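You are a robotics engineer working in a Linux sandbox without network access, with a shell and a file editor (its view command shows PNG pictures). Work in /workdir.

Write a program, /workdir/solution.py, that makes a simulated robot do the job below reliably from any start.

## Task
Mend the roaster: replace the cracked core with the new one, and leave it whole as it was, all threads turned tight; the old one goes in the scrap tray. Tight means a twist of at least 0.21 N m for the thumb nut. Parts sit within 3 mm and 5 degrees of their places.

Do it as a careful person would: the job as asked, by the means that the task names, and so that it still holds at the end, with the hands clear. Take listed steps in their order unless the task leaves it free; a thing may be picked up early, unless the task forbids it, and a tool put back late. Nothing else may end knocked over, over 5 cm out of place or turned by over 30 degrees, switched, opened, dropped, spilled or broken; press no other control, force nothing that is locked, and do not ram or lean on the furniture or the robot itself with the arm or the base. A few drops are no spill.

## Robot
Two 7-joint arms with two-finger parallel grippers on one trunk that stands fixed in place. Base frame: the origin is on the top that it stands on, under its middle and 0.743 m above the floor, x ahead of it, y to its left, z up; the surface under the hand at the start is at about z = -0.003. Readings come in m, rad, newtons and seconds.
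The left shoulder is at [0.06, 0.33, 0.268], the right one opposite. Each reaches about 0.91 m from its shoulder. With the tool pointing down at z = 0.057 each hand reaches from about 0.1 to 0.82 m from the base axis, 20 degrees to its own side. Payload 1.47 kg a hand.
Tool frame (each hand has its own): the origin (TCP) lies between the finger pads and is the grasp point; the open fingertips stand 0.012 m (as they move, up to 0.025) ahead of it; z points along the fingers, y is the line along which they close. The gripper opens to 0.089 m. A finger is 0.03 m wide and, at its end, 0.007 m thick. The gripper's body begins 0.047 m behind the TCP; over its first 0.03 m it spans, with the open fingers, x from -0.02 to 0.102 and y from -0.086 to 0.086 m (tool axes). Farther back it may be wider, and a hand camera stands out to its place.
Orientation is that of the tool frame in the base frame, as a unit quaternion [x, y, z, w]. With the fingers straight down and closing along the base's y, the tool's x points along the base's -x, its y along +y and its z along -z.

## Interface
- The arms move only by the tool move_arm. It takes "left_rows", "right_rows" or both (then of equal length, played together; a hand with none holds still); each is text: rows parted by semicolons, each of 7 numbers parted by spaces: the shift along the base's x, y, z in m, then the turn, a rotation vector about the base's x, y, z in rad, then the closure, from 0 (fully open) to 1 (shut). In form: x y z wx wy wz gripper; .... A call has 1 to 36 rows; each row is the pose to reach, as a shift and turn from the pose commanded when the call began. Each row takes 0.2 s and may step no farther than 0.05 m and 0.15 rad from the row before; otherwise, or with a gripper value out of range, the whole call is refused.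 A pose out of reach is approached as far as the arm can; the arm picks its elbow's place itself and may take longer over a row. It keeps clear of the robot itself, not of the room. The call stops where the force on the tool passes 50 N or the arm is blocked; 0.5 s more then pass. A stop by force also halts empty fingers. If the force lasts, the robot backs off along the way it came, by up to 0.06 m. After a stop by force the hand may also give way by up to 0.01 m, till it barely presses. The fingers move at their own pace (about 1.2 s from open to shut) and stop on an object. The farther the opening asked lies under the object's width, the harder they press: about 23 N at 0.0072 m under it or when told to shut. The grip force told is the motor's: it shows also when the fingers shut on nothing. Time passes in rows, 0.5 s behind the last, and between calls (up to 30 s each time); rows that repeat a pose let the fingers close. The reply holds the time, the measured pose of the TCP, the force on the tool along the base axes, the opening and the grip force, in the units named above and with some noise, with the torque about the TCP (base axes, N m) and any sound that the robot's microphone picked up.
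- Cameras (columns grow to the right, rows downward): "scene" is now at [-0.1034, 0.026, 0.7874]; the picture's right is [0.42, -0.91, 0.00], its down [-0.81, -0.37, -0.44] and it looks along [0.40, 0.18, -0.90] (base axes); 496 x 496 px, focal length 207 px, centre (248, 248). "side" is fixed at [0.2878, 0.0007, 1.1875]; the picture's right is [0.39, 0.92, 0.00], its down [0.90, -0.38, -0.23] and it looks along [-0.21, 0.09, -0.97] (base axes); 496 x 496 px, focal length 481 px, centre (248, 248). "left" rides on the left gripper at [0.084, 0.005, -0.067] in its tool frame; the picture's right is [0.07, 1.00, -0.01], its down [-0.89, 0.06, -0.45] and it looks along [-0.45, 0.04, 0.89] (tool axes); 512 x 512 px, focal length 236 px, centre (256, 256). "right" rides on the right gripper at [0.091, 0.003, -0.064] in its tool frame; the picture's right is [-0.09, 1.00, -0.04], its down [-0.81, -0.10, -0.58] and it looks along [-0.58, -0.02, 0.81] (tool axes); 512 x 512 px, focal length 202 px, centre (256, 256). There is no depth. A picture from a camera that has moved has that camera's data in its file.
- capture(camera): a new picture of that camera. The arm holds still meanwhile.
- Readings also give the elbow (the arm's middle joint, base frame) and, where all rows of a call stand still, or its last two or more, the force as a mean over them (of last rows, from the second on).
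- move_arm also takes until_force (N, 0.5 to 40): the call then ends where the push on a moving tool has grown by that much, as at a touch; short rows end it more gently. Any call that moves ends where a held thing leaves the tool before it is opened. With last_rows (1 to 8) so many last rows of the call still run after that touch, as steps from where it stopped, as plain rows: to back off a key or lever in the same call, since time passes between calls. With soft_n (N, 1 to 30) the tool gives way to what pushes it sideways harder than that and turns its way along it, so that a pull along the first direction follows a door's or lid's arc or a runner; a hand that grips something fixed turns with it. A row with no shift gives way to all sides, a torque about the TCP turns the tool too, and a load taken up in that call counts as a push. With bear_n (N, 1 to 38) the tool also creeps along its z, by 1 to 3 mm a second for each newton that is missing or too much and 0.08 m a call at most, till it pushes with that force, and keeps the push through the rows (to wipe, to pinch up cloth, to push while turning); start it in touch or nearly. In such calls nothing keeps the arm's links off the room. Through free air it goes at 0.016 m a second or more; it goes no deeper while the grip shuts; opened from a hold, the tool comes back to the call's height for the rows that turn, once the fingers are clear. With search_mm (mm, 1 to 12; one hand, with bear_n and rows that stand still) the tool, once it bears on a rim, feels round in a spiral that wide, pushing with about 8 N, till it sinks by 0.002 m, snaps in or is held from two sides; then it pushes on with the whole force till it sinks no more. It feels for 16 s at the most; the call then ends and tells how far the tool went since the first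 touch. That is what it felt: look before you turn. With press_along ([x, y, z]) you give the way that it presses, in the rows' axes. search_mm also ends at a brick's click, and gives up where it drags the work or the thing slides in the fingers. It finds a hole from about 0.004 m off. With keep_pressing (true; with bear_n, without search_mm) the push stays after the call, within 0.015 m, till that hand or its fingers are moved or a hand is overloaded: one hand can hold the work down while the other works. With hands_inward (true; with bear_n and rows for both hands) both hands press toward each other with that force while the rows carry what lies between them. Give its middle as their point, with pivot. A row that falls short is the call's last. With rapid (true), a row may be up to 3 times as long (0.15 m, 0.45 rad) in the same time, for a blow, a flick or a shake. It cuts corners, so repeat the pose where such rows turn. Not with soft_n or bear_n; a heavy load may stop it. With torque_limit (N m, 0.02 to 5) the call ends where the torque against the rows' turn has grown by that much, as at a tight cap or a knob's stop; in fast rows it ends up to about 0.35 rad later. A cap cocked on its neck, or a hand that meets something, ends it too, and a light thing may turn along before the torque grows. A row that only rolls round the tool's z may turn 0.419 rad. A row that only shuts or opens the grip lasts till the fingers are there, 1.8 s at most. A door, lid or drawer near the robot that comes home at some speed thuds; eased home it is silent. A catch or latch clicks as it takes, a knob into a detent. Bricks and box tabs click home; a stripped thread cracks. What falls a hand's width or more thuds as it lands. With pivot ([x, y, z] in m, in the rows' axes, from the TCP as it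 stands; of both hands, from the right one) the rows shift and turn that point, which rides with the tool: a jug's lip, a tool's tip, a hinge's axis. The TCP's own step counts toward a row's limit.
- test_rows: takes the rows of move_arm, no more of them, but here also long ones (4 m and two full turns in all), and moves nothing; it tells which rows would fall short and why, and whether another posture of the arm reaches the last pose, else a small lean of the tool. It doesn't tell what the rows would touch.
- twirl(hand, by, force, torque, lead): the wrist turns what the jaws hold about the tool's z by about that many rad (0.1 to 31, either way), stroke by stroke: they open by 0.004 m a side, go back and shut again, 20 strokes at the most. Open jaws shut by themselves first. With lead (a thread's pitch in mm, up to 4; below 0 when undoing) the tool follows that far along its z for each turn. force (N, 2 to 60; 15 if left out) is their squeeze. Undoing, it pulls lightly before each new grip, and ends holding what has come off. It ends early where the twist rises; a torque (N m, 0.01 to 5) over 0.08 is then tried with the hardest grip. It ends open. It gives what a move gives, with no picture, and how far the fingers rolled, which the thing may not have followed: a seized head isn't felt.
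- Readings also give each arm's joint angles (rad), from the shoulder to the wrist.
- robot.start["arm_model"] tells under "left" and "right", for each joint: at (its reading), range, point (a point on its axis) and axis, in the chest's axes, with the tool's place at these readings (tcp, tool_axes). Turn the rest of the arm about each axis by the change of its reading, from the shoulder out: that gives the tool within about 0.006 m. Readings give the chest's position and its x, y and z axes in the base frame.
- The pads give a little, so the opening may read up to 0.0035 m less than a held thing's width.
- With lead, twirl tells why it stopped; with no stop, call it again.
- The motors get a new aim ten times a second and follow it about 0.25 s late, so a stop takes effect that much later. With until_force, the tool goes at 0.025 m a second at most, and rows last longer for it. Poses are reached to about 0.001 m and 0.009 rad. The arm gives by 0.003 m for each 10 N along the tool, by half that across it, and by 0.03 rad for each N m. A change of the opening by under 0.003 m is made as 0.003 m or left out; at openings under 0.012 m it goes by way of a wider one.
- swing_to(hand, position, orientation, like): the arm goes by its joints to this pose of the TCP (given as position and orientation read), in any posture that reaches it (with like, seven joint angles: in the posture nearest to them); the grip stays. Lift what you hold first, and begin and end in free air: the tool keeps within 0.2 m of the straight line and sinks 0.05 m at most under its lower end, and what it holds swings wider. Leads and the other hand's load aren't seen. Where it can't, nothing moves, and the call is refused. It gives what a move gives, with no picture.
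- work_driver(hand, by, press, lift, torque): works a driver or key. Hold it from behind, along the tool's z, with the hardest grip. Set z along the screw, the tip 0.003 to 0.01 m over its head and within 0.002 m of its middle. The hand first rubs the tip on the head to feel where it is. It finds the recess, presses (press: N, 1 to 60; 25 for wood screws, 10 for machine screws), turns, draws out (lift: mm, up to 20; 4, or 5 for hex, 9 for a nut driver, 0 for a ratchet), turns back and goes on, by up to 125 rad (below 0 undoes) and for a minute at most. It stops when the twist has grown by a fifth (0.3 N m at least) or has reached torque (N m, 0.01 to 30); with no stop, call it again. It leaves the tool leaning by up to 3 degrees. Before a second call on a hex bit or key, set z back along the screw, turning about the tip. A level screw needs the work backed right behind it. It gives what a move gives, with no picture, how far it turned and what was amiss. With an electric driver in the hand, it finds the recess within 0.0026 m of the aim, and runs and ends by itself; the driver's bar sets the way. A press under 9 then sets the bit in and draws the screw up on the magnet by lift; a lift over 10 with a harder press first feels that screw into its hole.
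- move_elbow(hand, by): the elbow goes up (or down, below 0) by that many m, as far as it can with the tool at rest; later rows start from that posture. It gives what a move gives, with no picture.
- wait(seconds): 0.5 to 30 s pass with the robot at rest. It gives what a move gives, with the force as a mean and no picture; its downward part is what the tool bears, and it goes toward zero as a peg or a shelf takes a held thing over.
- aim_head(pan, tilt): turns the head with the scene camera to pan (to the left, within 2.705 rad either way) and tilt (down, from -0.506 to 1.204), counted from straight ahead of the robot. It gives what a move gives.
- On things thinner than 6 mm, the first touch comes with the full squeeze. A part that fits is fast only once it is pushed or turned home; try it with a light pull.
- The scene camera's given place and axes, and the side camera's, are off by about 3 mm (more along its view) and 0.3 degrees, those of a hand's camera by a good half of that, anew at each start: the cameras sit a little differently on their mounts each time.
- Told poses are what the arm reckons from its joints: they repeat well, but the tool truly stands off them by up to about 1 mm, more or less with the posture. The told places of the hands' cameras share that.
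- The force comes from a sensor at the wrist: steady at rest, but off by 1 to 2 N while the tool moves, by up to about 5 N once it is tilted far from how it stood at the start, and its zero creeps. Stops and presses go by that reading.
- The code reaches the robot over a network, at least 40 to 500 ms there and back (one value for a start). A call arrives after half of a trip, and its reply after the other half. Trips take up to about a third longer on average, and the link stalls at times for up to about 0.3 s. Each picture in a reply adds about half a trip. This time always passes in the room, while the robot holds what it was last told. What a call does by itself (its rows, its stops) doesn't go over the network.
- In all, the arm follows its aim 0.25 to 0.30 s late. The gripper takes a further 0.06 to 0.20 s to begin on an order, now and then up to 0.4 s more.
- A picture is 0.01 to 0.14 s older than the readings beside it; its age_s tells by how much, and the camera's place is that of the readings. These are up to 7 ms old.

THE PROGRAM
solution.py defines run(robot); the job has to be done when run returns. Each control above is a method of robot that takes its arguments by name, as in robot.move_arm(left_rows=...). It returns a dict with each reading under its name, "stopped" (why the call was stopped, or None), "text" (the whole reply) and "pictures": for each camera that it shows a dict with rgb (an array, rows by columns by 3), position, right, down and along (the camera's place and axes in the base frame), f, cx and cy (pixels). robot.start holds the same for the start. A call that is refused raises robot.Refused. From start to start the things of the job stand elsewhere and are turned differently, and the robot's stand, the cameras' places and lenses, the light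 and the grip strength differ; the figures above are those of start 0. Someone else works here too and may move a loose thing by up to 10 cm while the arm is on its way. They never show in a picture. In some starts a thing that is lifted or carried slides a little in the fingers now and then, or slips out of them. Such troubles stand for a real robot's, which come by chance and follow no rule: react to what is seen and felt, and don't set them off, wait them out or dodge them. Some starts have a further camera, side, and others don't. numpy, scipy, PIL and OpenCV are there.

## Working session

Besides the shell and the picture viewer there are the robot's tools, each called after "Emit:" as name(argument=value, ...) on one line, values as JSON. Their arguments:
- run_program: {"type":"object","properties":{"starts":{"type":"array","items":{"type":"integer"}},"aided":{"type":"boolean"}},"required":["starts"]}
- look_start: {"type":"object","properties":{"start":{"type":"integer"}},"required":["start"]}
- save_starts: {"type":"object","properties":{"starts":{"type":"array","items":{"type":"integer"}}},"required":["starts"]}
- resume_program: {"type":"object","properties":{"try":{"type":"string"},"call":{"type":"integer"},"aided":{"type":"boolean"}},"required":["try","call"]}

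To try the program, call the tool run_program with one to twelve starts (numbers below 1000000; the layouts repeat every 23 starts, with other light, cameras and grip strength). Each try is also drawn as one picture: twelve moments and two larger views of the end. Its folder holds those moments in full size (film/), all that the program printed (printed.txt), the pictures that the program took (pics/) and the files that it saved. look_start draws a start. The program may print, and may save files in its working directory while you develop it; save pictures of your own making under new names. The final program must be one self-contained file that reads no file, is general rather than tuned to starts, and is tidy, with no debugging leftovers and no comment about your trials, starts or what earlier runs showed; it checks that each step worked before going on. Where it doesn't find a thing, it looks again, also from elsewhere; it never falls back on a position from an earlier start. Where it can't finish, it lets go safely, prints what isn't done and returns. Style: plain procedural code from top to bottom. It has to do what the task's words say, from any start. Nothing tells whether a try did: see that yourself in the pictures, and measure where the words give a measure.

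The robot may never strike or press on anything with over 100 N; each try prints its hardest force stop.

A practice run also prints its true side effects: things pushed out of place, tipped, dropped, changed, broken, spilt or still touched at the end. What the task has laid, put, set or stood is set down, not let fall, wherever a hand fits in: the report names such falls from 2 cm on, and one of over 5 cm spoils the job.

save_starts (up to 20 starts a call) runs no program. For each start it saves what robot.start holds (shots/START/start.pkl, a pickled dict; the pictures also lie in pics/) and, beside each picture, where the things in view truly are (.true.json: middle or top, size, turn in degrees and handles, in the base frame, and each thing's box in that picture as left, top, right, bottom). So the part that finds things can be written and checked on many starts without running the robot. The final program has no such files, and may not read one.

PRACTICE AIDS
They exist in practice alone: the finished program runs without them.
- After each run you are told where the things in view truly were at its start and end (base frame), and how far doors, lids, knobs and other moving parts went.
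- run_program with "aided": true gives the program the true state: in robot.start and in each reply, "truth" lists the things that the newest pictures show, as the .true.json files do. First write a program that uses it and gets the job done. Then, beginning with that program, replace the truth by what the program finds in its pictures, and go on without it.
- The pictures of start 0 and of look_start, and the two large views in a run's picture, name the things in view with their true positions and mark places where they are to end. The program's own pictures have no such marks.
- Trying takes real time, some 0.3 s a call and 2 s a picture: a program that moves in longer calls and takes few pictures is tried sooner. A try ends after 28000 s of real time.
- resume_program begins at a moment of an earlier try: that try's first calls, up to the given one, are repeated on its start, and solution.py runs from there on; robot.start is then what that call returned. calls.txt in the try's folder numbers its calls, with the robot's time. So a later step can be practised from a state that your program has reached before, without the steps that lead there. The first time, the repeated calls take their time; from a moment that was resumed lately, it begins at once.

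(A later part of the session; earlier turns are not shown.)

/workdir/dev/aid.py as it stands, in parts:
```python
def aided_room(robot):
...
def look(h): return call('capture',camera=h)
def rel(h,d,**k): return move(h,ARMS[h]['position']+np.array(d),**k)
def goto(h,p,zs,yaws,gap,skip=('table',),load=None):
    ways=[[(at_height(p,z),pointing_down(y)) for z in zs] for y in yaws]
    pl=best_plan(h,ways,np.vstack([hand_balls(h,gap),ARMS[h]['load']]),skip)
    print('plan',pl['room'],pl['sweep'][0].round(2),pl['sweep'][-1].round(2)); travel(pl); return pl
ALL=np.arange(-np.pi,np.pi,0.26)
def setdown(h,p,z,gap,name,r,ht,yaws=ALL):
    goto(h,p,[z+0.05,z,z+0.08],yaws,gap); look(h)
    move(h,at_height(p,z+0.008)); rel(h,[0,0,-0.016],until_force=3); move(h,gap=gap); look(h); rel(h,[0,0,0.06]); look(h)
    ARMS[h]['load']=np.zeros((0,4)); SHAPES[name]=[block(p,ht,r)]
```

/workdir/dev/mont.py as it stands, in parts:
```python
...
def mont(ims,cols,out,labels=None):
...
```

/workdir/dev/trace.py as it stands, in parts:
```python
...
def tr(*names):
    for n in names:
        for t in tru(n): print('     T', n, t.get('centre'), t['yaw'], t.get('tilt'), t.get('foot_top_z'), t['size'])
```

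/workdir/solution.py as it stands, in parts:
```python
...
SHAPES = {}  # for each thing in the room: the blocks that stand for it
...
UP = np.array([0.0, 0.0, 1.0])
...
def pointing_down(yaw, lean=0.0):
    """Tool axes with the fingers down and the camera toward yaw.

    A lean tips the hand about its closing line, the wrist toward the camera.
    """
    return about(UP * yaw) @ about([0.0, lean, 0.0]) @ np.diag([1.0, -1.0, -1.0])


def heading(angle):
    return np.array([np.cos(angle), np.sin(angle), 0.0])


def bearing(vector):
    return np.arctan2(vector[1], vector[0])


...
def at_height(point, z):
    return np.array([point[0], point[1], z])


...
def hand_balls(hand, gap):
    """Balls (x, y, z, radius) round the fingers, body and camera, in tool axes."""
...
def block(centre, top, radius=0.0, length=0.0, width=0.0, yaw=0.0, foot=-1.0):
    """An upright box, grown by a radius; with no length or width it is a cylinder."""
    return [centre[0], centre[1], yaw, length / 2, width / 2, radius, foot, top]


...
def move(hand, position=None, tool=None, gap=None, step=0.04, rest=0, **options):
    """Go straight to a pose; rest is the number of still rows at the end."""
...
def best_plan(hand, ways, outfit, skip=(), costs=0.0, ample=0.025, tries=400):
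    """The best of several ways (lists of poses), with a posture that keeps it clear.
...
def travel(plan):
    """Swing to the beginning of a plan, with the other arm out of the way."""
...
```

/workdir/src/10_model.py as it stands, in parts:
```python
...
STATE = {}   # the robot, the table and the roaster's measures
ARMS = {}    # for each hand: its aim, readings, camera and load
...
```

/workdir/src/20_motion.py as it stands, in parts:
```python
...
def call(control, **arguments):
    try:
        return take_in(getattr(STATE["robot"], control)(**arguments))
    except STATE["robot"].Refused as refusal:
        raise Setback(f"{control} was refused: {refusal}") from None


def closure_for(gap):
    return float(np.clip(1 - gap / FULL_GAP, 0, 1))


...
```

```bash
cd /workdir && tail -32 runs/008_start2/printed.txt; tail -5 runs/008_start2/calls.txt | cut -c1-200; cat dev/mont.py; ls runs/008_start2 | head -80
```

```text
#97 229.4 move_arm left [0.1937,-0.2127,0.1936] yaw1.46 F[-3.1,-0.7,0.4] M[0.01,0.05,-0.01] g0.0251/27.7   
#98 233.2 move_arm left [0.1938,-0.2121,0.1938] yaw-1.84 F[-1.7,1.9,1.] M[0.05,0.04,0.01] g0.0257/27.5   
#99 236.0 move_arm left [0.1938,-0.2125,0.1938] yaw1.46 F[-2.8,-0.7,0.2] M[0.02,0.05,0.01] g0.0257/27.9   
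#100 None capture left   {'taken': ''}
     T thumb nut [0.201, 0.02, 0.004] 19.0 0 [-0.004, 0.012] [0.026, 0.026, 0.015]
     T thumb nut [0.194, -0.212, 0.174] 52.0 0 [0.166, 0.182] [0.026, 0.026, 0.015]
     T roaster base [0.173, -0.145, 0.084] -78.0 0 [-0.004, 0.171] [0.163, 0.175, 0.175]
#101 240.4 move_arm left [0.1938,-0.2122,0.1942] yaw-1.84 F[-1.3,0.1,0.3] M[0.02,0.06,0.] g0.0257/28.8   
#102 243.0 move_arm left [0.1938,-0.2121,0.1943] yaw1.46 F[-2.9,-1.,0.] M[0.01,0.05,0.] g0.0257/27.6   
#103 None capture left   {'taken': ''}
     T thumb nut [0.201, 0.02, 0.004] 19.0 0 [-0.004, 0.012] [0.026, 0.026, 0.015]
     T thumb nut [0.194, -0.212, 0.174] -123.0 0 [0.167, 0.182] [0.026, 0.026, 0.015]
     T roaster base [0.173, -0.145, 0.084] -78.0 0 [-0.004, 0.171] [0.163, 0.175, 0.175]
#104 244.9 move_arm left [0.1938,-0.2125,0.1959] yaw1.46 F[-2.69,0.22,-0.03] M[0.05,0.02,0.] g0.0257/28.0   
#105 246.1 move_arm left [0.1945,-0.2118,0.2066] yaw1.46 F[0.1,-0.2,-0.5] M[0.04,0.01,-0.01] g0.0257/28.0 {'until_force': 6}  
#106 None capture left   {'taken': ''}
     T thumb nut [0.201, 0.02, 0.004] 19.0 0 [-0.004, 0.012] [0.026, 0.026, 0.015]
     T thumb nut [0.195, -0.212, 0.186] -123.0 0 [0.178, 0.194] [0.026, 0.026, 0.015]
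[ 1.843  0.365 -0.602  1.703  0.227  1.141  2.635]
#107 247.7 move_arm left [0.1944,-0.2115,0.2562] yaw1.46 F[0.5,-0.4,-0.3] M[0.08,0.07,0.] g0.0257/27.5   
plan 0.010731687381863593 [ 2.08 -0.55 -1.14  2.79 -0.76  0.76 -0.76] [ 1.98 -0.62 -0.99  2.76 -0.69  0.88 -0.8 ]
#108 251.7 swing_to left [0.2453,0.0233,0.2246] yaw-1.19 F[0.2,-0.1,-0.3] M[0.04,0.02,0.] g0.0257/27.6 q[1.85,-0.51,-0.73,2.4,-0.36,1.16,0.15] dq0.085   
#109 253.8 swing_to left [0.2099,0.07,0.0738] yaw-2.36 F[0.2,0.,-0.3] M[0.01,0.04,0.] g0.0257/27.6 q[2.03,-0.52,-1.09,2.8,-0.71,0.73,-0.79] dq0.050   
#110 None capture left   {'taken': ''}
#111 255.4 move_arm left [0.2101,0.0698,0.0311] yaw-2.36 F[0.,-0.2,-0.3] M[0.04,-0.01,0.] g0.0257/27.3   
#112 256.9 move_arm left [0.2093,0.0703,0.0241] yaw-2.36 F[0.1,-0.2,-0.3] M[0.04,0.01,0.] g0.0251/28.1 {'until_force': 3} stopped in row 1 (left hand): the force on the tool changed by as much as was asked; the commanded pose now lies on the row's line, as far along as the tool got 
#113 258.3 move_arm left [0.2103,0.0696,0.0243] yaw-2.36 F[0.02,-0.11,-0.01] M[0.01,-0.01,-0.01] g0.0399/0.1   
#114 None capture left   {'taken': ''}
#115 259.9 move_arm left [0.2096,0.0699,0.0848] yaw-2.36 F[0.3,-0.3,-0.1] M[0.05,0.04,0.] g0.0399/0.1   
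#116 None capture left   {'taken': ''}
     T thumb nut [0.201, 0.02, 0.004] 19.0 0 [-0.004, 0.012] [0.026, 0.026, 0.015]
     T thumb nut [0.21, 0.07, 0.004] 27.0 0 [-0.004, 0.012] [0.026, 0.026, 0.015]
112 256.9 s move_arm
113 258.3 s move_arm
114 258.6 s capture
115 259.9 s move_arm
116 260.2 s capture
import sys,cv2,numpy as np
def mont(ims,cols,out,labels=None):
    h=max(i.shape[0] for i in ims); w=max(i.shape[1] for i in ims)
    rows=(len(ims)+cols-1)//cols
    M=np.zeros((rows*h,cols*w,3),np.uint8)
    for k,i in enumerate(ims):
        r,c=divmod(k,cols)
        M[r*h:r*h+i.shape[0],c*w:c*w+i.shape[1]]=i
        if labels: cv2.putText(M,str(labels[k]),(c*w+4,r*h+18),0,0.55,(0,255,255),2)
    cv2.imwrite(out,M)
if __name__=='__main__':
    out=sys.argv[1]; cols=int(sys.argv[2]); fs=sys.argv[3:]
    mont([cv2.imread(f) for f in fs],cols,out,[f[-28:] for f in fs])
c003.pkl
c006.pkl
c010.pkl
c014.pkl
c016.pkl
c019.pkl
c023.pkl
c027.pkl
c032.pkl
c037.pkl
c042.pkl
c045.pkl
c048.pkl
c052.pkl
c056.pkl
c058.pkl
c062.pkl
c066.pkl
c070.pkl
c075.pkl
c080.pkl
c085.pkl
c090.pkl
c095.pkl
c100.pkl
c103.pkl
c106.pkl
c110.pkl
c114.pkl
c116.pkl
calls.txt
film
film.png
pics
printed.txt
solution.py
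```

View /workdir/runs/008_start2/film.png

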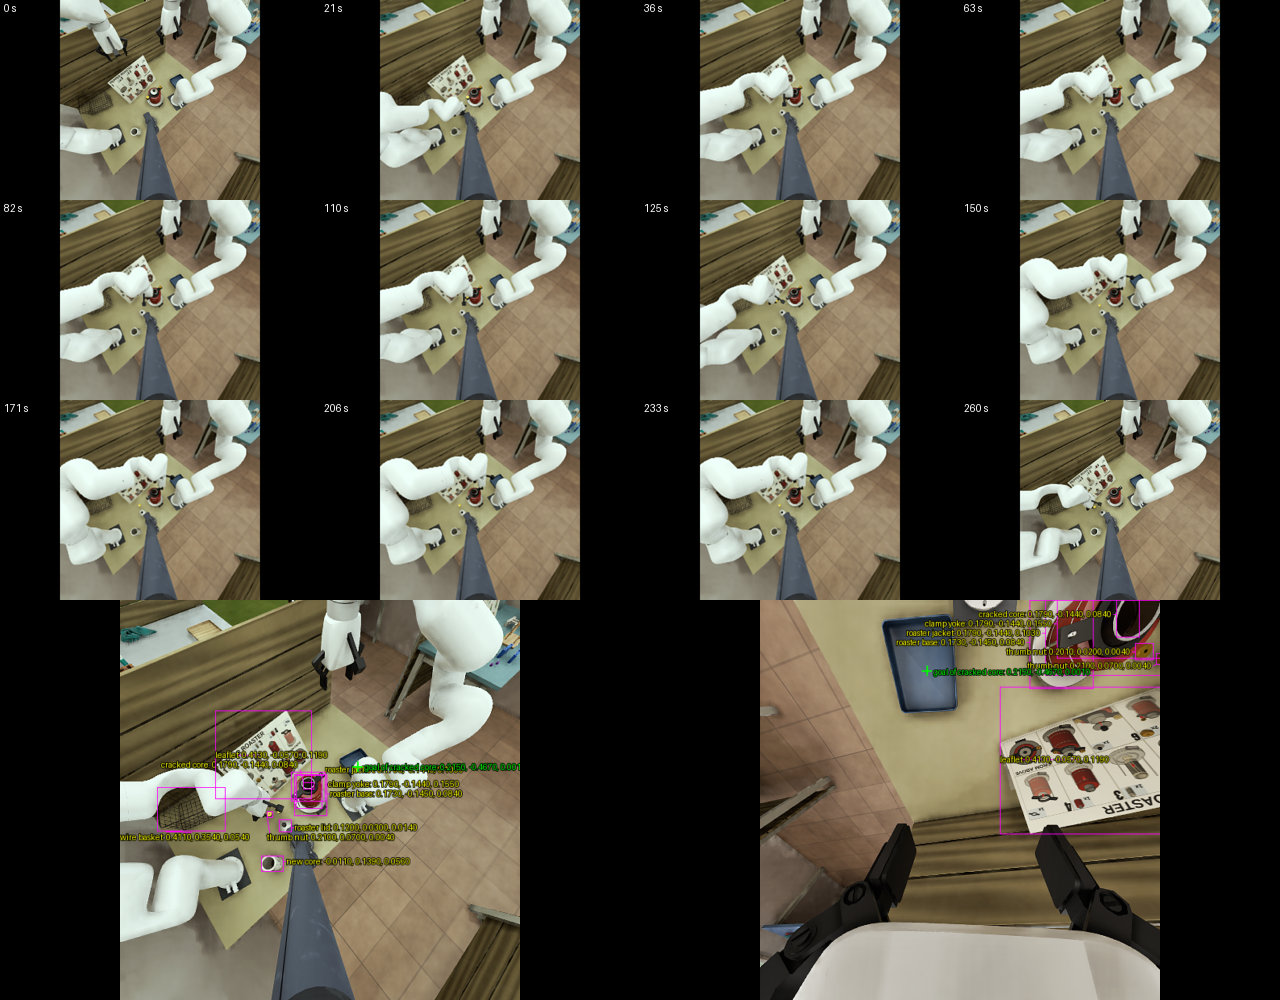

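```bash
cd /workdir && ls runs/008_start2/pics | grep png | tr '\n' ' '; cd runs/008_start2/pics; fs=$(ls *_left.png); set -- $fs; python3 /workdir/dev/mont.py /workdir/pics/m.png 3 $2 $3 $5 $7 $8 ${@: -5:1} ${@: -4:1} ${@: -3:1} ${@: -1:1}
```

```text
000_left.png 000_right.png 000_scene.png 000_side.png 003_left.png 007_left.png 012_left.png 017_left.png 019_left.png 023_left.png 027_left.png 033_left.png 040_left.png 047_left.png 054_left.png 058_left.png 062_left.png 067_left.png 071_left.png 074_left.png 078_left.png 083_left.png 088_left.png 094_left.png 101_left.png 107_left.png 113_left.png 119_left.png 125_left.png 128_left.png 132_left.png 136_left.png 140_left.png 143_left.png 
```

View /workdir/pics/m.png

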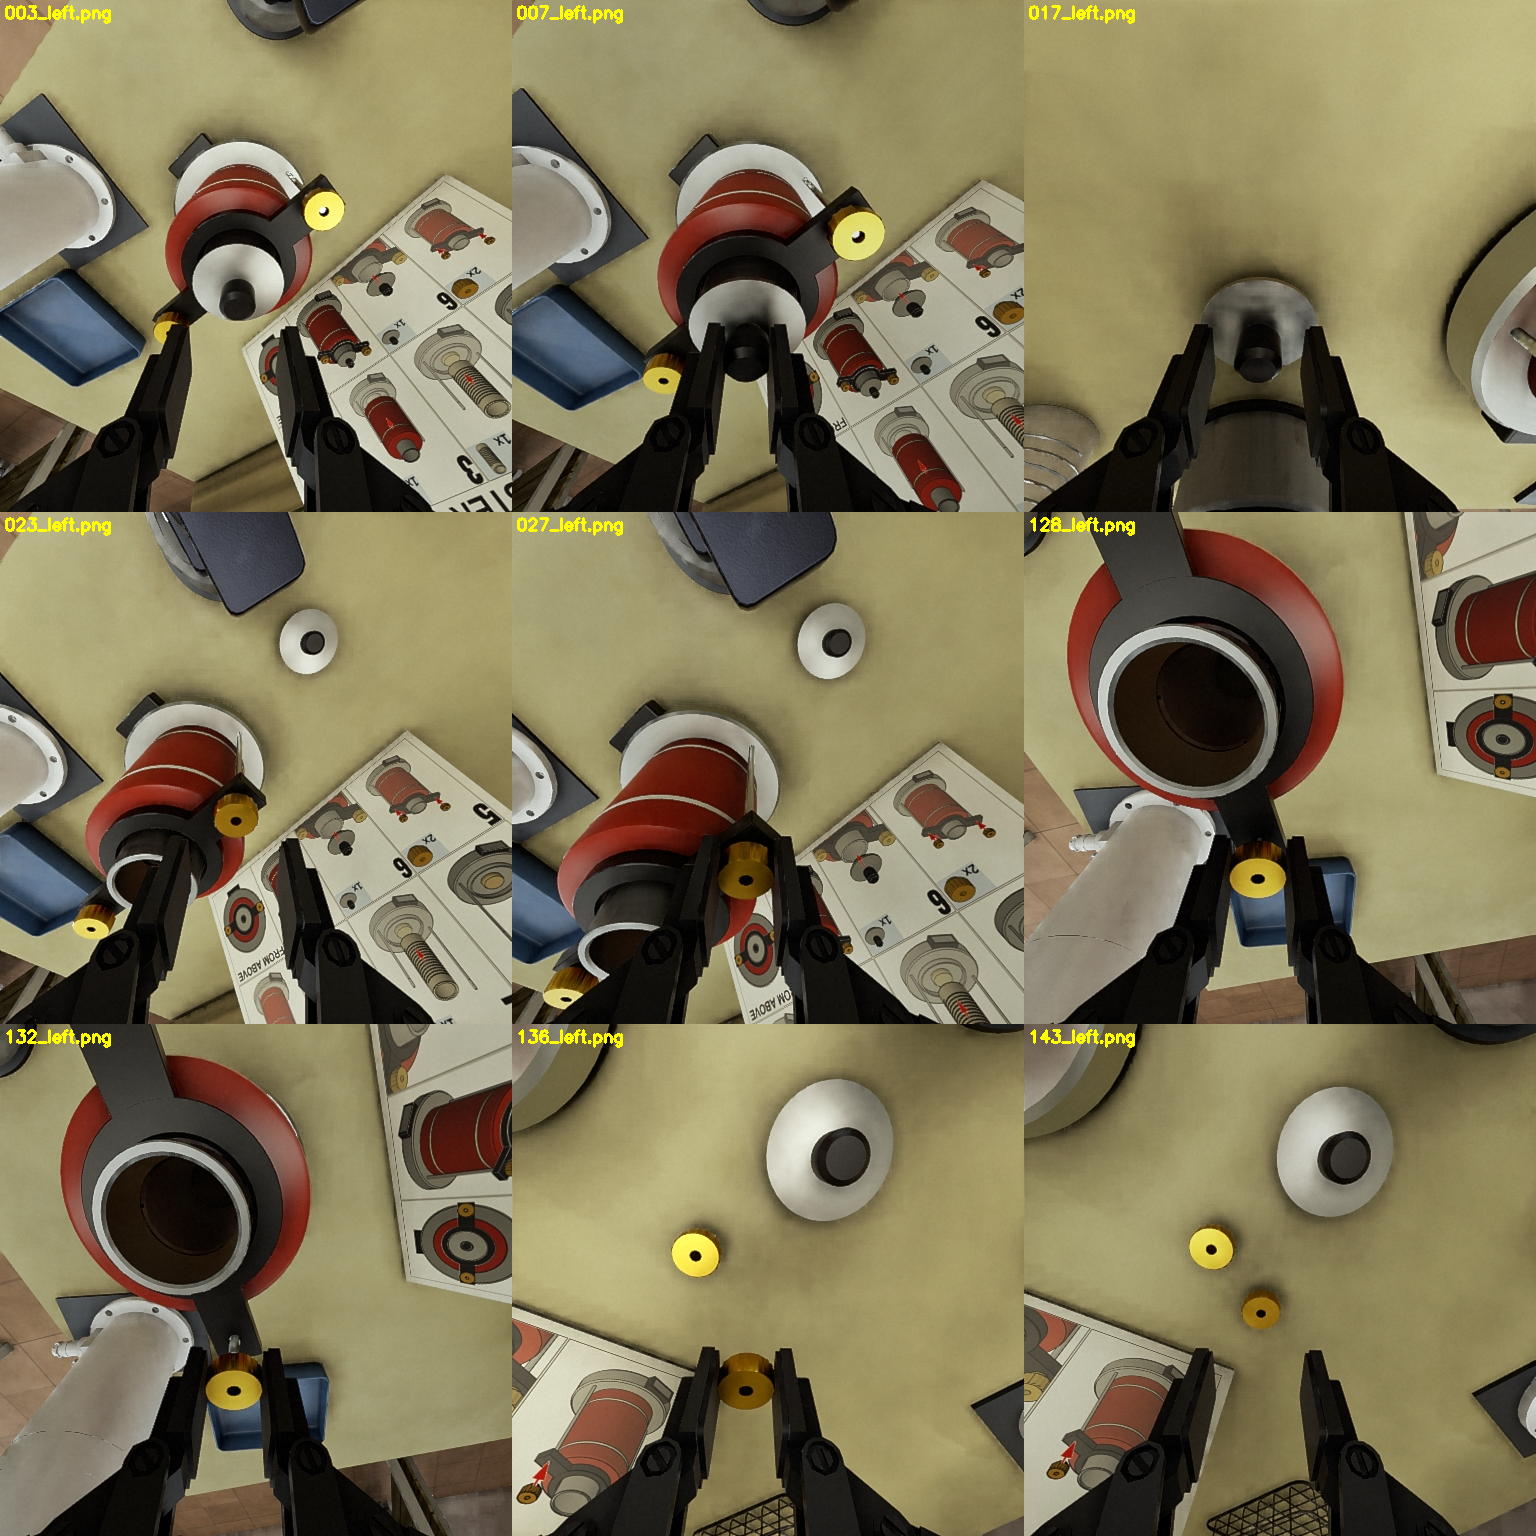

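```bash
cd /workdir && ls shots/2 shots/2/pics; python3 - <<'E'
import json,glob
for f in glob.glob('/workdir/shots/2/pics/*scene*.true.json'):
    for t in json.load(open(f)) if isinstance(json.load(open(f)),list) else json.load(open(f))['things']: print(t)
E
cat >> dev/aid.py <<'E'
def resumed_room(robot,n):
    import json,glob
    d=_pk.load(open(f'/workdir/shots/{n}/start.pkl','rb')); T={}
    for f in sorted(glob.glob(f'/workdir/shots/{n}/pics/*.true.json')):
        for t in json.load(open(f)): T[t['name'],tuple(t['centre'])]=t
    d['truth']=list(T.values())
    class R: start=d
    out=aided_room(R); STATE['robot']=robot; STATE['truth']=d['truth']; call('wait',seconds=0.5)
    for h in ARMS: ARMS[h]['closure']=1.0 if ARMS[h]['squeeze']>10 else closure_for(ARMS[h]['gap'])
    return out
E
```

```text
shots/2:
pics
start.pkl

shots/2/pics:
000_left.json
000_left.png
000_left.true.json
000_right.json
000_right.png
000_right.true.json
000_scene.json
000_scene.png
000_scene.true.json
000_side.json
000_side.png
000_side.true.json
{'name': 'roaster base', 'centre': [0.173, -0.145, 0.084], 'size': [0.163, 0.175, 0.175], 'yaw': -78.0, 'tilt': 0, 'foot_top_z': [-0.004, 0.171], 'box': [216, 215, 257, 267]}
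{'name': 'new core', 'centre': [-0.011, 0.139, 0.056], 'size': [0.057, 0.057, 0.119], 'yaw': -69.0, 'tilt': 0, 'foot_top_z': [-0.004, 0.115], 'box': [175, 317, 202, 336]}
{'name': 'roaster jacket', 'centre': [0.179, -0.144, 0.103], 'size': [0.114, 0.114, 0.156], 'yaw': -78.0, 'tilt': 0, 'foot_top_z': [0.025, 0.18], 'box': [218, 217, 250, 258]}
{'name': 'clamp yoke', 'centre': [0.179, -0.144, 0.155], 'size': [0.169, 0.083, 0.01], 'yaw': -78.0, 'tilt': 0, 'foot_top_z': [0.15, 0.16], 'box': [213, 216, 254, 249]}
{'name': 'roaster lid', 'centre': [0.179, -0.144, 0.19], 'size': [0.059, 0.059, 0.035], 'yaw': -78.0, 'tilt': 0, 'foot_top_z': [0.173, 0.208], 'box': [224, 219, 242, 235]}
{'name': 'thumb nut', 'centre': [0.164, -0.075, 0.168], 'size': [0.026, 0.026, 0.015], 'yaw': -78.0, 'tilt': 0, 'foot_top_z': [0.16, 0.175], 'box': [213, 237, 221, 245]}
{'name': 'thumb nut', 'centre': [0.194, -0.212, 0.168], 'size': [0.026, 0.026, 0.015], 'yaw': -78.0, 'tilt': 0, 'foot_top_z': [0.16, 0.175], 'box': [245, 212, 253, 220]}
{'name': 'scrap tray', 'top': [0.215, -0.467, 0.001], 'size': [0.139, 0.16], 'yaw': -89.0}
{'name': 'leaflet', 'centre': [0.413, -0.057, 0.119], 'size': [0.389, 0.178, 0.246], 'yaw': -71.0, 'tilt': 0, 'foot_top_z': [-0.004, 0.242], 'box': [118, 137, 237, 258]}
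```

```bash
cd /workdir && cat > dev/e5.py <<'E'
def T(h,*n):
    call('capture',camera=h); tr(*n)
def run(robot):
    c,s,yw=resumed_room(robot,2); h='left'; z0=c[2]
    SHAPES['lid']=[block([.12,.03],.035,.031)]; SHAPES['n1']=[block([.201,.02],.012,.014)]; SHAPES['n2']=[block([.21,.07],.012,.014)]
    # yoke
    p=c+heading(yw)*0.061*s; z=z0+0.160*s+0.025+0.001
    pl=goto(h,p,[z+.05,z,z+.07],[yw+np.pi],0.04,('roaster',)); look(h)
    move(h,at_height(p,z+.02),pl['way'][0][1]); move(h,at_height(p,z),until_force=5); move(h,gap=0,rest=2); T(h,'clamp yoke')
    rel(h,[0,0,.02],rest=2); T(h,'clamp yoke'); rel(h,[0,0,.04],rest=2); T(h,'clamp yoke')
    ARMS[h]['load']=np.array([[x,y,.02,.015] for x,y in [(-.015,0),(.03,0),(.06,.03),(.06,-.03),(.09,0),(.13,0)]])
    park=np.array([.12,.16,0])
    ways=[[(at_height(park-heading(y)*.061*s,zz),pointing_down(y)) for zz in (.08,z0+.026,.1)] for y in ALL]
    pl=best_plan(h,ways,np.vstack([hand_balls(h,.04),ARMS[h]['load']]),('table',)); print(pl['room']); travel(pl)
    move(h,pl['way'][1][0]+UP*.008,pl['way'][1][1]); rel(h,[0,0,-0.016],until_force=3); move(h,gap=.04); T(h,'clamp yoke'); rel(h,[0,0,.08]); T(h,'clamp yoke')
    ARMS[h]['load']=np.zeros((0,4)); SHAPES['yoke']=[block(park,.01,.043),block(park,.01,0,.17,.024,bearing(ARMS[h]['tool'][:,0]))]
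    # jacket, right hand
    h='right'; z=z0+0.165*s+0.021
    pl=goto(h,c,[z+.06,z,z+.17],[yw+np.pi,yw,yw+.4,yw-.4,yw+np.pi+.4,yw+np.pi-.4],0.085,('roaster',)); look(h)
    move(h,at_height(c,z+.02),pl['way'][0][1]); look(h); move(h,at_height(c,z),until_force=5); move(h,gap=0,rest=2); T(h,'roaster jacket')
    rel(h,[0,0,.02],rest=2); T(h,'roaster jacket','cracked core'); rel(h,[0,0,.15],step=.015,rest=2); T(h,'roaster jacket','cracked core')
    ARMS[h]['load']=np.array([[0,0,zz,.06] for zz in (.05,.08,.11)])
    setdown(h,[.36,-.62],z-0.03*s,0.088,'jacket',.06,.16); tr('roaster jacket')
    z=z0+0.152*s-0.008
    pl=goto(h,c,[z+.08,z,z+.12],[yw+np.pi,yw,yw+.4,yw-.4,yw+np.pi+.4,yw+np.pi-.4],0.085,('roaster',)); look(h)
    move(h,at_height(c,z+.03),pl['way'][0][1]); look(h); move(h,at_height(c,z),until_force=5); move(h,gap=0,rest=2); T(h,'cracked core')
    for k in range(5): rel(h,[0,0,.003],rest=2)
    T(h,'cracked core','roaster base'); rel(h,[0,0,.1],step=.015,rest=2); T(h,'cracked core'); look('scene')
E
cat src/*.py dev/trace.py dev/aid.py dev/e5.py > solution.py
```

```text
(no output)
```

Emit:
resume_program(try="008_start2", call=115, aided=true)

```text
start 2: the program crashed; ended at 260 s after 0 calls; force stops 0; side effects: none; picture: runs/009_start2/film.png
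truly, at the start (base frame, m): roaster base middle [0.173, -0.145, 0.084], turned -78.0 degrees; new core middle [-0.011, 0.139, 0.056], turned -69.0 degrees; roaster jacket middle [0.179, -0.144, 0.103], turned -78.0 degrees; clamp yoke middle [0.179, -0.144, 0.155], turned -78.0 degrees; roaster lid middle [0.179, -0.144, 0.19], turned -78.0 degrees; thumb nut middle [0.164, -0.075, 0.168], turned -78.0 degrees; thumb nut middle [0.194, -0.212, 0.168], turned -78.0 degrees; scrap tray top [0.215, -0.467, 0.001], turned -89.0 degrees; leaflet middle [0.413, -0.057, 0.119], turned -71.0 degrees
truly, at the end (base frame, m): roaster base middle [0.173, -0.145, 0.084], turned -78.0 degrees; new core middle [-0.011, 0.139, 0.056], turned -69.0 degrees; roaster jacket middle [0.179, -0.144, 0.103], turned -78.0 degrees; clamp yoke middle [0.179, -0.144, 0.155], turned -78.0 degrees; roaster lid middle [0.12, 0.03, 0.014], turned 144.0 degrees; thumb nut middle [0.201, 0.02, 0.004], turned 19.0 degrees; thumb nut middle [0.21, 0.07, 0.004], turned 27.0 degrees; cracked core middle [0.179, -0.144, 0.084], turned -78.0 degrees; scrap tray top [0.215, -0.467, 0.001], turned -89.0 degrees; leaflet middle [0.413, -0.057, 0.119], turned -71.0 degrees; wire basket middle [0.411, 0.354, 0.054], turned -95.0 degrees
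Traceback (most recent call last):
  File "solution.py", line 676, in run
    c,s,yw=resumed_room(robot,2); h='left'; z0=c[2]
           ~~~~~~~~~~~~^^^^^^^^^
  File "solution.py", line 667, in resumed_room
    for t in json.load(open(f)): T[t['name'],tuple(t['centre'])]=t
                                   ~^^^^^^^^
TypeError: string indices must be integers, not 'str'
```

```bash
cd /workdir && sed -i "s/for t in json.load(open(f)): T\[t\['name'\],tuple(t\['centre'\])\]=t/for t in json.load(open(f))['things']: T[t['name'],tuple(t.get('centre') or t['top'])]=t/" dev/aid.py && sed -i "s/t.get('centre'), t\['yaw'\]/t.get('centre') or t.get('top'), t['yaw']/" dev/trace.py && cat src/*.py dev/trace.py dev/aid.py dev/e5.py > solution.py
```

```text
(no output)
```

Emit:
resume_program(try="008_start2", call=115, aided=true)

```text
start 2: the program ran to its end; ended at 344 s after 62 calls; force stops 1, the hardest at 76 N; side effects: spare core old is still touched; picture: runs/010_start2/film.png
truly, at the start (base frame, m): roaster base middle [0.173, -0.145, 0.084], turned -78.0 degrees; new core middle [-0.011, 0.139, 0.056], turned -69.0 degrees; roaster jacket middle [0.179, -0.144, 0.103], turned -78.0 degrees; clamp yoke middle [0.179, -0.144, 0.155], turned -78.0 degrees; roaster lid middle [0.179, -0.144, 0.19], turned -78.0 degrees; thumb nut middle [0.164, -0.075, 0.168], turned -78.0 degrees; thumb nut middle [0.194, -0.212, 0.168], turned -78.0 degrees; scrap tray top [0.215, -0.467, 0.001], turned -89.0 degrees; leaflet middle [0.413, -0.057, 0.119], turned -71.0 degrees
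truly, at the end (base frame, m): roaster base middle [0.173, -0.145, 0.084], turned -78.0 degrees; new core middle [-0.011, 0.139, 0.056], turned -69.0 degrees; roaster jacket middle [0.359, -0.621, 0.074], turned -175.0 degrees; clamp yoke middle [0.359, -0.621, 0.127], turned -175.0 degrees; roaster lid middle [0.12, 0.03, 0.014], turned 144.0 degrees; thumb nut middle [0.201, 0.02, 0.004], turned 19.0 degrees; thumb nut middle [0.21, 0.07, 0.004], turned 27.0 degrees; cracked core middle [0.179, -0.144, 0.199], turned -78.0 degrees; scrap tray top [0.215, -0.467, 0.001], turned -89.0 degrees; leaflet middle [0.413, -0.057, 0.119], turned -71.0 degrees; wire basket middle [0.411, 0.354, 0.054], turned -95.0 degrees; scrap tray middle [0.215, -0.467, 0.013], turned -89.0 degrees
 yaw0.50 F[-0.53,0.03,0.1] M[0.04,-0.06,-0.01] g0.0888/0.1   
#42 None capture right   {'taken': ''}
#43 319.6 move_arm right [0.3605,-0.6192,0.2162] yaw0.50 F[-0.5,-0.1,0.2] M[0.02,-0.08,0.] g0.0888/0.0   
#44 None capture right   {'taken': ''}
     T roaster jacket [0.359, -0.621, 0.074] -175.0 0 [-0.004, 0.152] [0.114, 0.114, 0.156]
plan 0.025 [ 2.04 -1.32 -0.71  2.73 -0.69  1.64  0.4 ] [ 2.08 -1.29 -0.63  2.62 -0.61  1.71  0.4 ]
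#45 322.6 swing_to right [0.3709,-0.2776,0.2405] yaw0.97 F[-0.6,-0.1,0.4] M[0.02,-0.1,0.] g0.0888/0.0 q[1.35,-0.97,-0.92,2.42,-0.64,1.48,-0.18] dq0.058   
#46 325.3 swing_to right [0.1791,-0.1445,0.2551] yaw1.38 F[-0.4,-0.2,0.3] M[0.04,-0.07,0.] g0.0888/0.0 q[2.06,-1.28,-0.63,2.62,-0.6,1.7,0.38] dq0.020   
#47 326.4 swing_to right [0.1793,-0.1442,0.2144] yaw1.38 F[-0.5,-0.1,0.2] M[0.03,-0.08,0.01] g0.0884/0.1 q[1.96,-1.26,-0.68,2.74,-0.64,1.58,0.33] dq0.083   
#48 None capture right   {'taken': ''}
#49 328.0 move_arm right [0.1789,-0.1436,0.1657] yaw1.38 F[-0.7,-0.5,0.6] M[0.09,-0.1,0.01] g0.0888/0.1   
#50 None capture right   {'taken': ''}
#51 330.5 move_arm right [0.1792,-0.1451,0.1348] yaw1.38 F[-0.5,0.2,0.5] M[-0.02,-0.08,0.] g0.0888/0.0 {'until_force': 5}  
#52 332.7 move_arm right [0.179,-0.1442,0.1349] yaw1.38 F[-0.35,0.18,0.77] M[-0.04,-0.04,0.01] g0.0568/27.5   
#53 None capture right   {'taken': ''}
     T cracked core [0.179, -0.144, 0.084] -78.0 0 [0.025, 0.143] [0.057, 0.057, 0.119]
#54 334.5 move_arm right [0.1789,-0.1443,0.1371] yaw1.38 F[-0.55,-0.02,-2.] M[0.01,-0.06,0.01] g0.0568/27.5   
#55 335.9 move_arm right [0.1787,-0.1445,0.1394] yaw1.38 F[-0.55,-0.01,-1.93] M[0.,-0.1,0.01] g0.0568/27.5   
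#56 337.4 move_arm right [0.1789,-0.1445,0.1435] yaw1.38 F[-0.47,-0.18,-2.09] M[0.02,-0.07,-0.01] g0.0568/27.6   
#57 338.8 move_arm right [0.1788,-0.1446,0.1469] yaw1.38 F[-0.33,-0.09,-1.77] M[0.,-0.06,0.] g0.0568/27.8   
#58 340.2 move_arm right [0.179,-0.1439,0.1493] yaw1.38 F[-0.46,-0.13,-1.99] M[0.02,-0.11,-0.01] g0.0568/27.6   
#59 None capture right   {'taken': ''}
     T cracked core [0.179, -0.143, 0.099] -78.0 0 [0.039, 0.158] [0.057, 0.057, 0.119]
     T roaster base [0.173, -0.145, 0.084] -78.0 0 [-0.004, 0.171] [0.163, 0.175, 0.175]
#60 343.2 move_arm right [0.1787,-0.1444,0.2494] yaw1.38 F[-0.54,-0.13,-1.85] M[-0.01,-0.1,0.01] g0.0568/27.3   
#61 None capture right   {'taken': ''}
     T cracked core [0.179, -0.144, 0.199] -78.0 0 [0.14, 0.258] [0.057, 0.057, 0.119]
#62 None capture scene   {'taken': ''}
```

```bash
cd /workdir; cat runs/010_start2/printed.txt | cut -c1-230
```

```text
#1 261.9 wait right cpu0.8 [0.3393,-0.3573,0.4319] yaw3.14 F[-0.44,-0.06,0.27] M[0.,-0.08,0.] g0.0888/0.0 {'seconds': 0.5}  
plan 0.02448532885644695 [ 2.24  0.49 -1.12  1.7   0.46  1.25  2.8 ] [ 2.24  0.48 -1.13  1.65  0.44  1.3   2.81]
#2 263.6 swing_to left [0.2328,0.0534,0.1297] yaw-2.18 F[0.1,0.,0.1] M[0.01,0.01,0.] g0.0399/0.0 q[1.8,-0.47,-0.8,2.67,-0.44,0.87,-0.82] dq0.051   
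#3 266.7 swing_to left [0.2038,-0.1103,0.2692] yaw-0.21 F[0.2,-0.1,0.2] M[0.02,0.05,0.] g0.0399/0.0 q[2.03,-0.06,-0.76,1.97,-0.04,1.22,1.08] dq0.191   
#4 269.6 swing_to left [0.1914,-0.2016,0.2668] yaw1.78 F[0.2,-0.3,0.] M[0.06,0.05,0.] g0.0399/0.0 q[2.26,0.5,-1.19,1.6,0.47,1.37,2.79] dq0.054   
#5 270.8 swing_to left [0.1916,-0.2019,0.2265] yaw1.78 F[0.2,0.,0.1] M[0.,0.04,0.] g0.0399/0.1 q[2.25,0.51,-1.14,1.69,0.48,1.26,2.78] dq0.020   
#6 None capture left   {'taken': ''}
#7 272.2 move_arm left [0.1914,-0.2009,0.1969] yaw1.79 F[0.3,-0.1,0.] M[0.05,0.04,0.01] g0.0399/0.0   
#8 273.8 move_arm left [0.1907,-0.2016,0.1762] yaw1.79 F[0.2,-0.1,0.1] M[0.03,0.02,0.01] g0.0399/0.1 {'until_force': 5}  
#9 275.8 move_arm left [0.1907,-0.2018,0.1763] yaw1.79 F[0.24,-0.17,0.17] M[0.03,0.03,0.01] g0.0248/27.5   
#10 None capture left   {'taken': ''}
     T clamp yoke [0.178, -0.143, 0.155] -78.0 0 [0.15, 0.16] [0.169, 0.083, 0.01]
#11 277.7 move_arm left [0.1909,-0.2016,0.1961] yaw1.79 F[-0.08,0.,-0.57] M[0.,-0.01,0.01] g0.0248/28.3   
#12 None capture left   {'taken': ''}
     T clamp yoke [0.179, -0.144, 0.175] -78.0 0 [0.169, 0.18] [0.169, 0.083, 0.01]
#13 279.4 move_arm left [0.1909,-0.2021,0.2369] yaw1.79 F[-0.05,0.15,0.65] M[0.04,0.03,-0.01] g0.0/10.6  stopped in row 4 (left hand): the held thing left the tool; the commanded pose is now the measured one 
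#14 None capture left   {'taken': ''}
     T clamp yoke [0.179, -0.144, 0.155] -77.0 0 [0.15, 0.16] [0.169, 0.083, 0.01]
0.007583349306308805
#15 281.0 swing_to left [0.1907,-0.2015,0.2766] yaw1.79 F[0.1,-0.2,0.1] M[0.03,0.01,-0.01] g0.0/22.3 q[2.22,0.44,-1.11,1.59,0.4,1.37,2.85] dq0.040   
#16 282.9 swing_to left [0.1334,-0.1259,0.3348] yaw0.82 F[0.1,-0.1,-0.2] M[0.04,0.01,-0.01] g0.0/22.0 q[2.,-0.07,-0.57,1.8,-0.04,1.4,2.26] dq0.033   
#17 284.7 swing_to left [0.1606,-0.0091,0.2168] yaw1.28 F[0.2,0.,0.1] M[0.01,0.03,-0.01] g0.0/22.8 q[1.16,-0.38,0.11,2.45,0.05,1.07,2.52] dq0.059   
#18 286.4 swing_to left [0.1333,0.1028,0.0795] yaw1.80 F[0.2,-0.1,-0.2] M[0.04,0.04,0.] g0.0/22.3 q[0.7,-0.68,0.72,3.,0.61,0.8,2.63] dq0.015   
#19 287.9 move_arm left [0.133,0.1022,0.0303] yaw1.80 F[0.,0.3,0.3] M[-0.03,0.,0.01] g0.0/22.9   
#20 289.4 move_arm left [0.1336,0.1022,0.0207] yaw1.80 F[0.,0.1,0.3] M[0.,-0.01,0.01] g0.0/22.5 {'until_force': 3} stopped in row 1 (left hand): the force on the tool passed its limit at 76 N (the readings are from after the stop)
#21 291.2 move_arm left [0.1337,0.102,0.0205] yaw1.80 F[0.54,0.06,0.75] M[0.04,0.03,0.] g0.0399/0.0   
#22 None capture left   {'taken': ''}
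     T clamp yoke [0.179, -0.144, 0.155] -77.0 0 [0.15, 0.16] [0.169, 0.083, 0.01]
#23 292.9 move_arm left [0.133,0.1022,0.1002] yaw1.80 F[-0.1,-0.1,0.4] M[0.04,-0.01,-0.01] g0.0399/0.1   
#24 None capture left   {'taken': ''}
     T clamp yoke [0.179, -0.144, 0.155] -77.0 0 [0.15, 0.16] [0.169, 0.083, 0.01]
plan 0.025 [ 1.51 -1.02 -0.38  2.72 -0.32  1.42 -0.82] [ 1.56 -0.95 -0.3   2.38 -0.24  1.68 -0.83]
#25 296.3 swing_to right [0.1786,-0.144,0.2359] yaw2.18 F[-0.7,-0.4,0.7] M[0.06,-0.12,0.] g0.0888/0.0 q[1.47,-1.01,-0.35,2.72,-0.3,1.41,-0.85] dq0.044   
#26 None capture right   {'taken': ''}
#27 297.8 move_arm right [0.1797,-0.1444,0.1969] yaw2.18 F[-0.5,0.,0.6] M[0.01,-0.09,0.] g0.0888/0.1   
#28 None capture right   {'taken': ''}
#29 299.9 move_arm right [0.1781,-0.1435,0.1761] yaw2.18 F[-0.3,0.2,0.5] M[-0.03,-0.05,0.] g0.0888/0.1 {'until_force': 5}  
#30 302.5 move_arm right [0.1792,-0.1426,0.1821] yaw2.18 F[-2.24,-1.6,9.22] M[-0.17,-0.01,-0.02] g0.0548/27.5   
#31 None capture right   {'taken': ''}
     T roaster jacket [0.18, -0.143, 0.103] -78.0 0 [0.025, 0.18] [0.114, 0.114, 0.156]
#32 304.4 move_arm right [0.1777,-0.1439,0.1963] yaw2.18 F[-0.71,-0.42,-3.05] M[0.07,-0.1,0.] g0.0548/27.3   
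#33 None capture right   {'taken': ''}
     T roaster jacket [0.178, -0.144, 0.116] -78.0 0 [0.039, 0.194] [0.114, 0.114, 0.156]
     T cracked core [0.179, -0.144, 0.084] -78.0 0 [0.025, 0.143] [0.057, 0.057, 0.119]
#34 308.0 move_arm right [0.1787,-0.1439,0.3462] yaw2.18 F[-0.45,-0.03,-2.98] M[0.01,-0.08,-0.02] g0.0548/27.4   
#35 None capture right   {'taken': ''}
     T roaster jacket [0.179, -0.144, 0.266] -78.0 0 [0.188, 0.344] [0.114, 0.114, 0.156]
     T cracked core [0.179, -0.144, 0.084] -78.0 0 [0.025, 0.143] [0.057, 0.057, 0.119]
plan 0.025 [ 0.79 -0.84 -1.29  2.22 -0.83  1.33 -0.62] [ 0.77 -0.83 -1.23  2.17 -0.78  1.4  -0.64]
#36 311.4 swing_to right [0.3604,-0.6195,0.277] yaw0.50 F[-0.4,0.,-3.5] M[0.01,-0.07,0.] g0.0548/27.5 q[0.74,-0.76,-1.14,2.06,-0.68,1.48,-0.69] dq0.042   
#37 313.4 swing_to right [0.3597,-0.6204,0.198] yaw0.50 F[-0.6,0.1,-3.1] M[0.,-0.1,0.] g0.0548/27.4 q[0.77,-0.8,-1.29,2.22,-0.8,1.3,-0.64] dq0.042   
#38 None capture right   {'taken': ''}
#39 315.0 move_arm right [0.3609,-0.6198,0.1562] yaw0.50 F[-0.4,-0.5,0.] M[0.04,-0.11,0.05] g0.0548/26.8   
#40 316.2 move_arm right [0.3604,-0.6196,0.156] yaw0.50 F[-1.,0.2,-1.3] M[0.02,-0.07,0.01] g0.0548/27.3 {'until_force': 3} stopped in row 1 (right hand): the force on the tool changed by as much as was asked; the commanded pose no
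#41 317.8 move_arm right [0.3606,-0.6197,0.1559] yaw0.50 F[-0.53,0.03,0.1] M[0.04,-0.06,-0.01] g0.0888/0.1   
#42 None capture right   {'taken': ''}
#43 319.6 move_arm right [0.3605,-0.6192,0.2162] yaw0.50 F[-0.5,-0.1,0.2] M[0.02,-0.08,0.] g0.0888/0.0   
#44 None capture right   {'taken': ''}
     T roaster jacket [0.359, -0.621, 0.074] -175.0 0 [-0.004, 0.152] [0.114, 0.114, 0.156]
plan 0.025 [ 2.04 -1.32 -0.71  2.73 -0.69  1.64  0.4 ] [ 2.08 -1.29 -0.63  2.62 -0.61  1.71  0.4 ]
#45 322.6 swing_to right [0.3709,-0.2776,0.2405] yaw0.97 F[-0.6,-0.1,0.4] M[0.02,-0.1,0.] g0.0888/0.0 q[1.35,-0.97,-0.92,2.42,-0.64,1.48,-0.18] dq0.058   
#46 325.3 swing_to right [0.1791,-0.1445,0.2551] yaw1.38 F[-0.4,-0.2,0.3] M[0.04,-0.07,0.] g0.0888/0.0 q[2.06,-1.28,-0.63,2.62,-0.6,1.7,0.38] dq0.020   
#47 326.4 swing_to right [0.1793,-0.1442,0.2144] yaw1.38 F[-0.5,-0.1,0.2] M[0.03,-0.08,0.01] g0.0884/0.1 q[1.96,-1.26,-0.68,2.74,-0.64,1.58,0.33] dq0.083   
#48 None capture right   {'taken': ''}
#49 328.0 move_arm right [0.1789,-0.1436,0.1657] yaw1.38 F[-0.7,-0.5,0.6] M[0.09,-0.1,0.01] g0.0888/0.1   
#50 None capture right   {'taken': ''}
#51 330.5 move_arm right [0.1792,-0.1451,0.1348] yaw1.38 F[-0.5,0.2,0.5] M[-0.02,-0.08,0.] g0.0888/0.0 {'until_force': 5}  
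#52 332.7 move_arm right [0.179,-0.1442,0.1349] yaw1.38 F[-0.35,0.18,0.77] M[-0.04,-0.04,0.01] g0.0568/27.5   
#53 None capture right   {'taken': ''}
     T cracked core [0.179, -0.144, 0.084] -78.0 0 [0.025, 0.143] [0.057, 0.057, 0.119]
#54 334.5 move_arm right [0.1789,-0.1443,0.1371] yaw1.38 F[-0.55,-0.02,-2.] M[0.01,-0.06,0.01] g0.0568/27.5   
#55 335.9 move_arm right [0.1787,-0.1445,0.1394] yaw1.38 F[-0.55,-0.01,-1.93] M[0.,-0.1,0.01] g0.0568/27.5   
#56 337.4 move_arm right [0.1789,-0.1445,0.1435] yaw1.38 F[-0.47,-0.18,-2.09] M[0.02,-0.07,-0.01] g0.0568/27.6   
#57 338.8 move_arm right [0.1788,-0.1446,0.1469] yaw1.38 F[-0.33,-0.09,-1.77] M[0.,-0.06,0.] g0.0568/27.8   
#58 340.2 move_arm right [0.179,-0.1439,0.1493] yaw1.38 F[-0.46,-0.13,-1.99] M[0.02,-0.11,-0.01] g0.0568/27.6   
#59 None capture right   {'taken': ''}
     T cracked core [0.179, -0.143, 0.099] -78.0 0 [0.039, 0.158] [0.057, 0.057, 0.119]
     T roaster base [0.173, -0.145, 0.084] -78.0 0 [-0.004, 0.171] [0.163, 0.175, 0.175]
#60 343.2 move_arm right [0.1787,-0.1444,0.2494] yaw1.38 F[-0.54,-0.13,-1.85] M[-0.01,-0.1,0.01] g0.0568/27.3   
#61 None capture right   {'taken': ''}
     T cracked core [0.179, -0.144, 0.199] -78.0 0 [0.14, 0.258] [0.057, 0.057, 0.119]
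#62 None capture scene   {'taken': ''}
```

```bash
cd /workdir && cat > dev/show.py <<'E'
import sys,pickle,cv2,glob,numpy as np
sys.path.insert(0,'/workdir/dev')
from mont import mont
run=glob.glob('/workdir/runs/%03d_*'%int(sys.argv[1]))[0]; cols=int(sys.argv[2]); ims=[];lab=[]
ns=sys.argv[3:] or [f[-7:-4] for f in sorted(glob.glob(run+'/c*.pkl'))]
for n in ns:
    d=pickle.load(open(f'{run}/c{int(n):03d}.pkl','rb'))
    for c,p in d['pictures'].items():
        im=cv2.imdecode(p['rgb'],1)[...,::-1]
        if cols>3: im=cv2.resize(im,(1560//cols,)*2,interpolation=cv2.INTER_AREA)
        ims.append(im); lab.append(f'{n} {c}')
mont(ims,cols,'/workdir/pics/m.png',lab)
E
python3 dev/show.py 10 3 6 10 12 14 28 35 48 50 61
```

```text
(no output)
```

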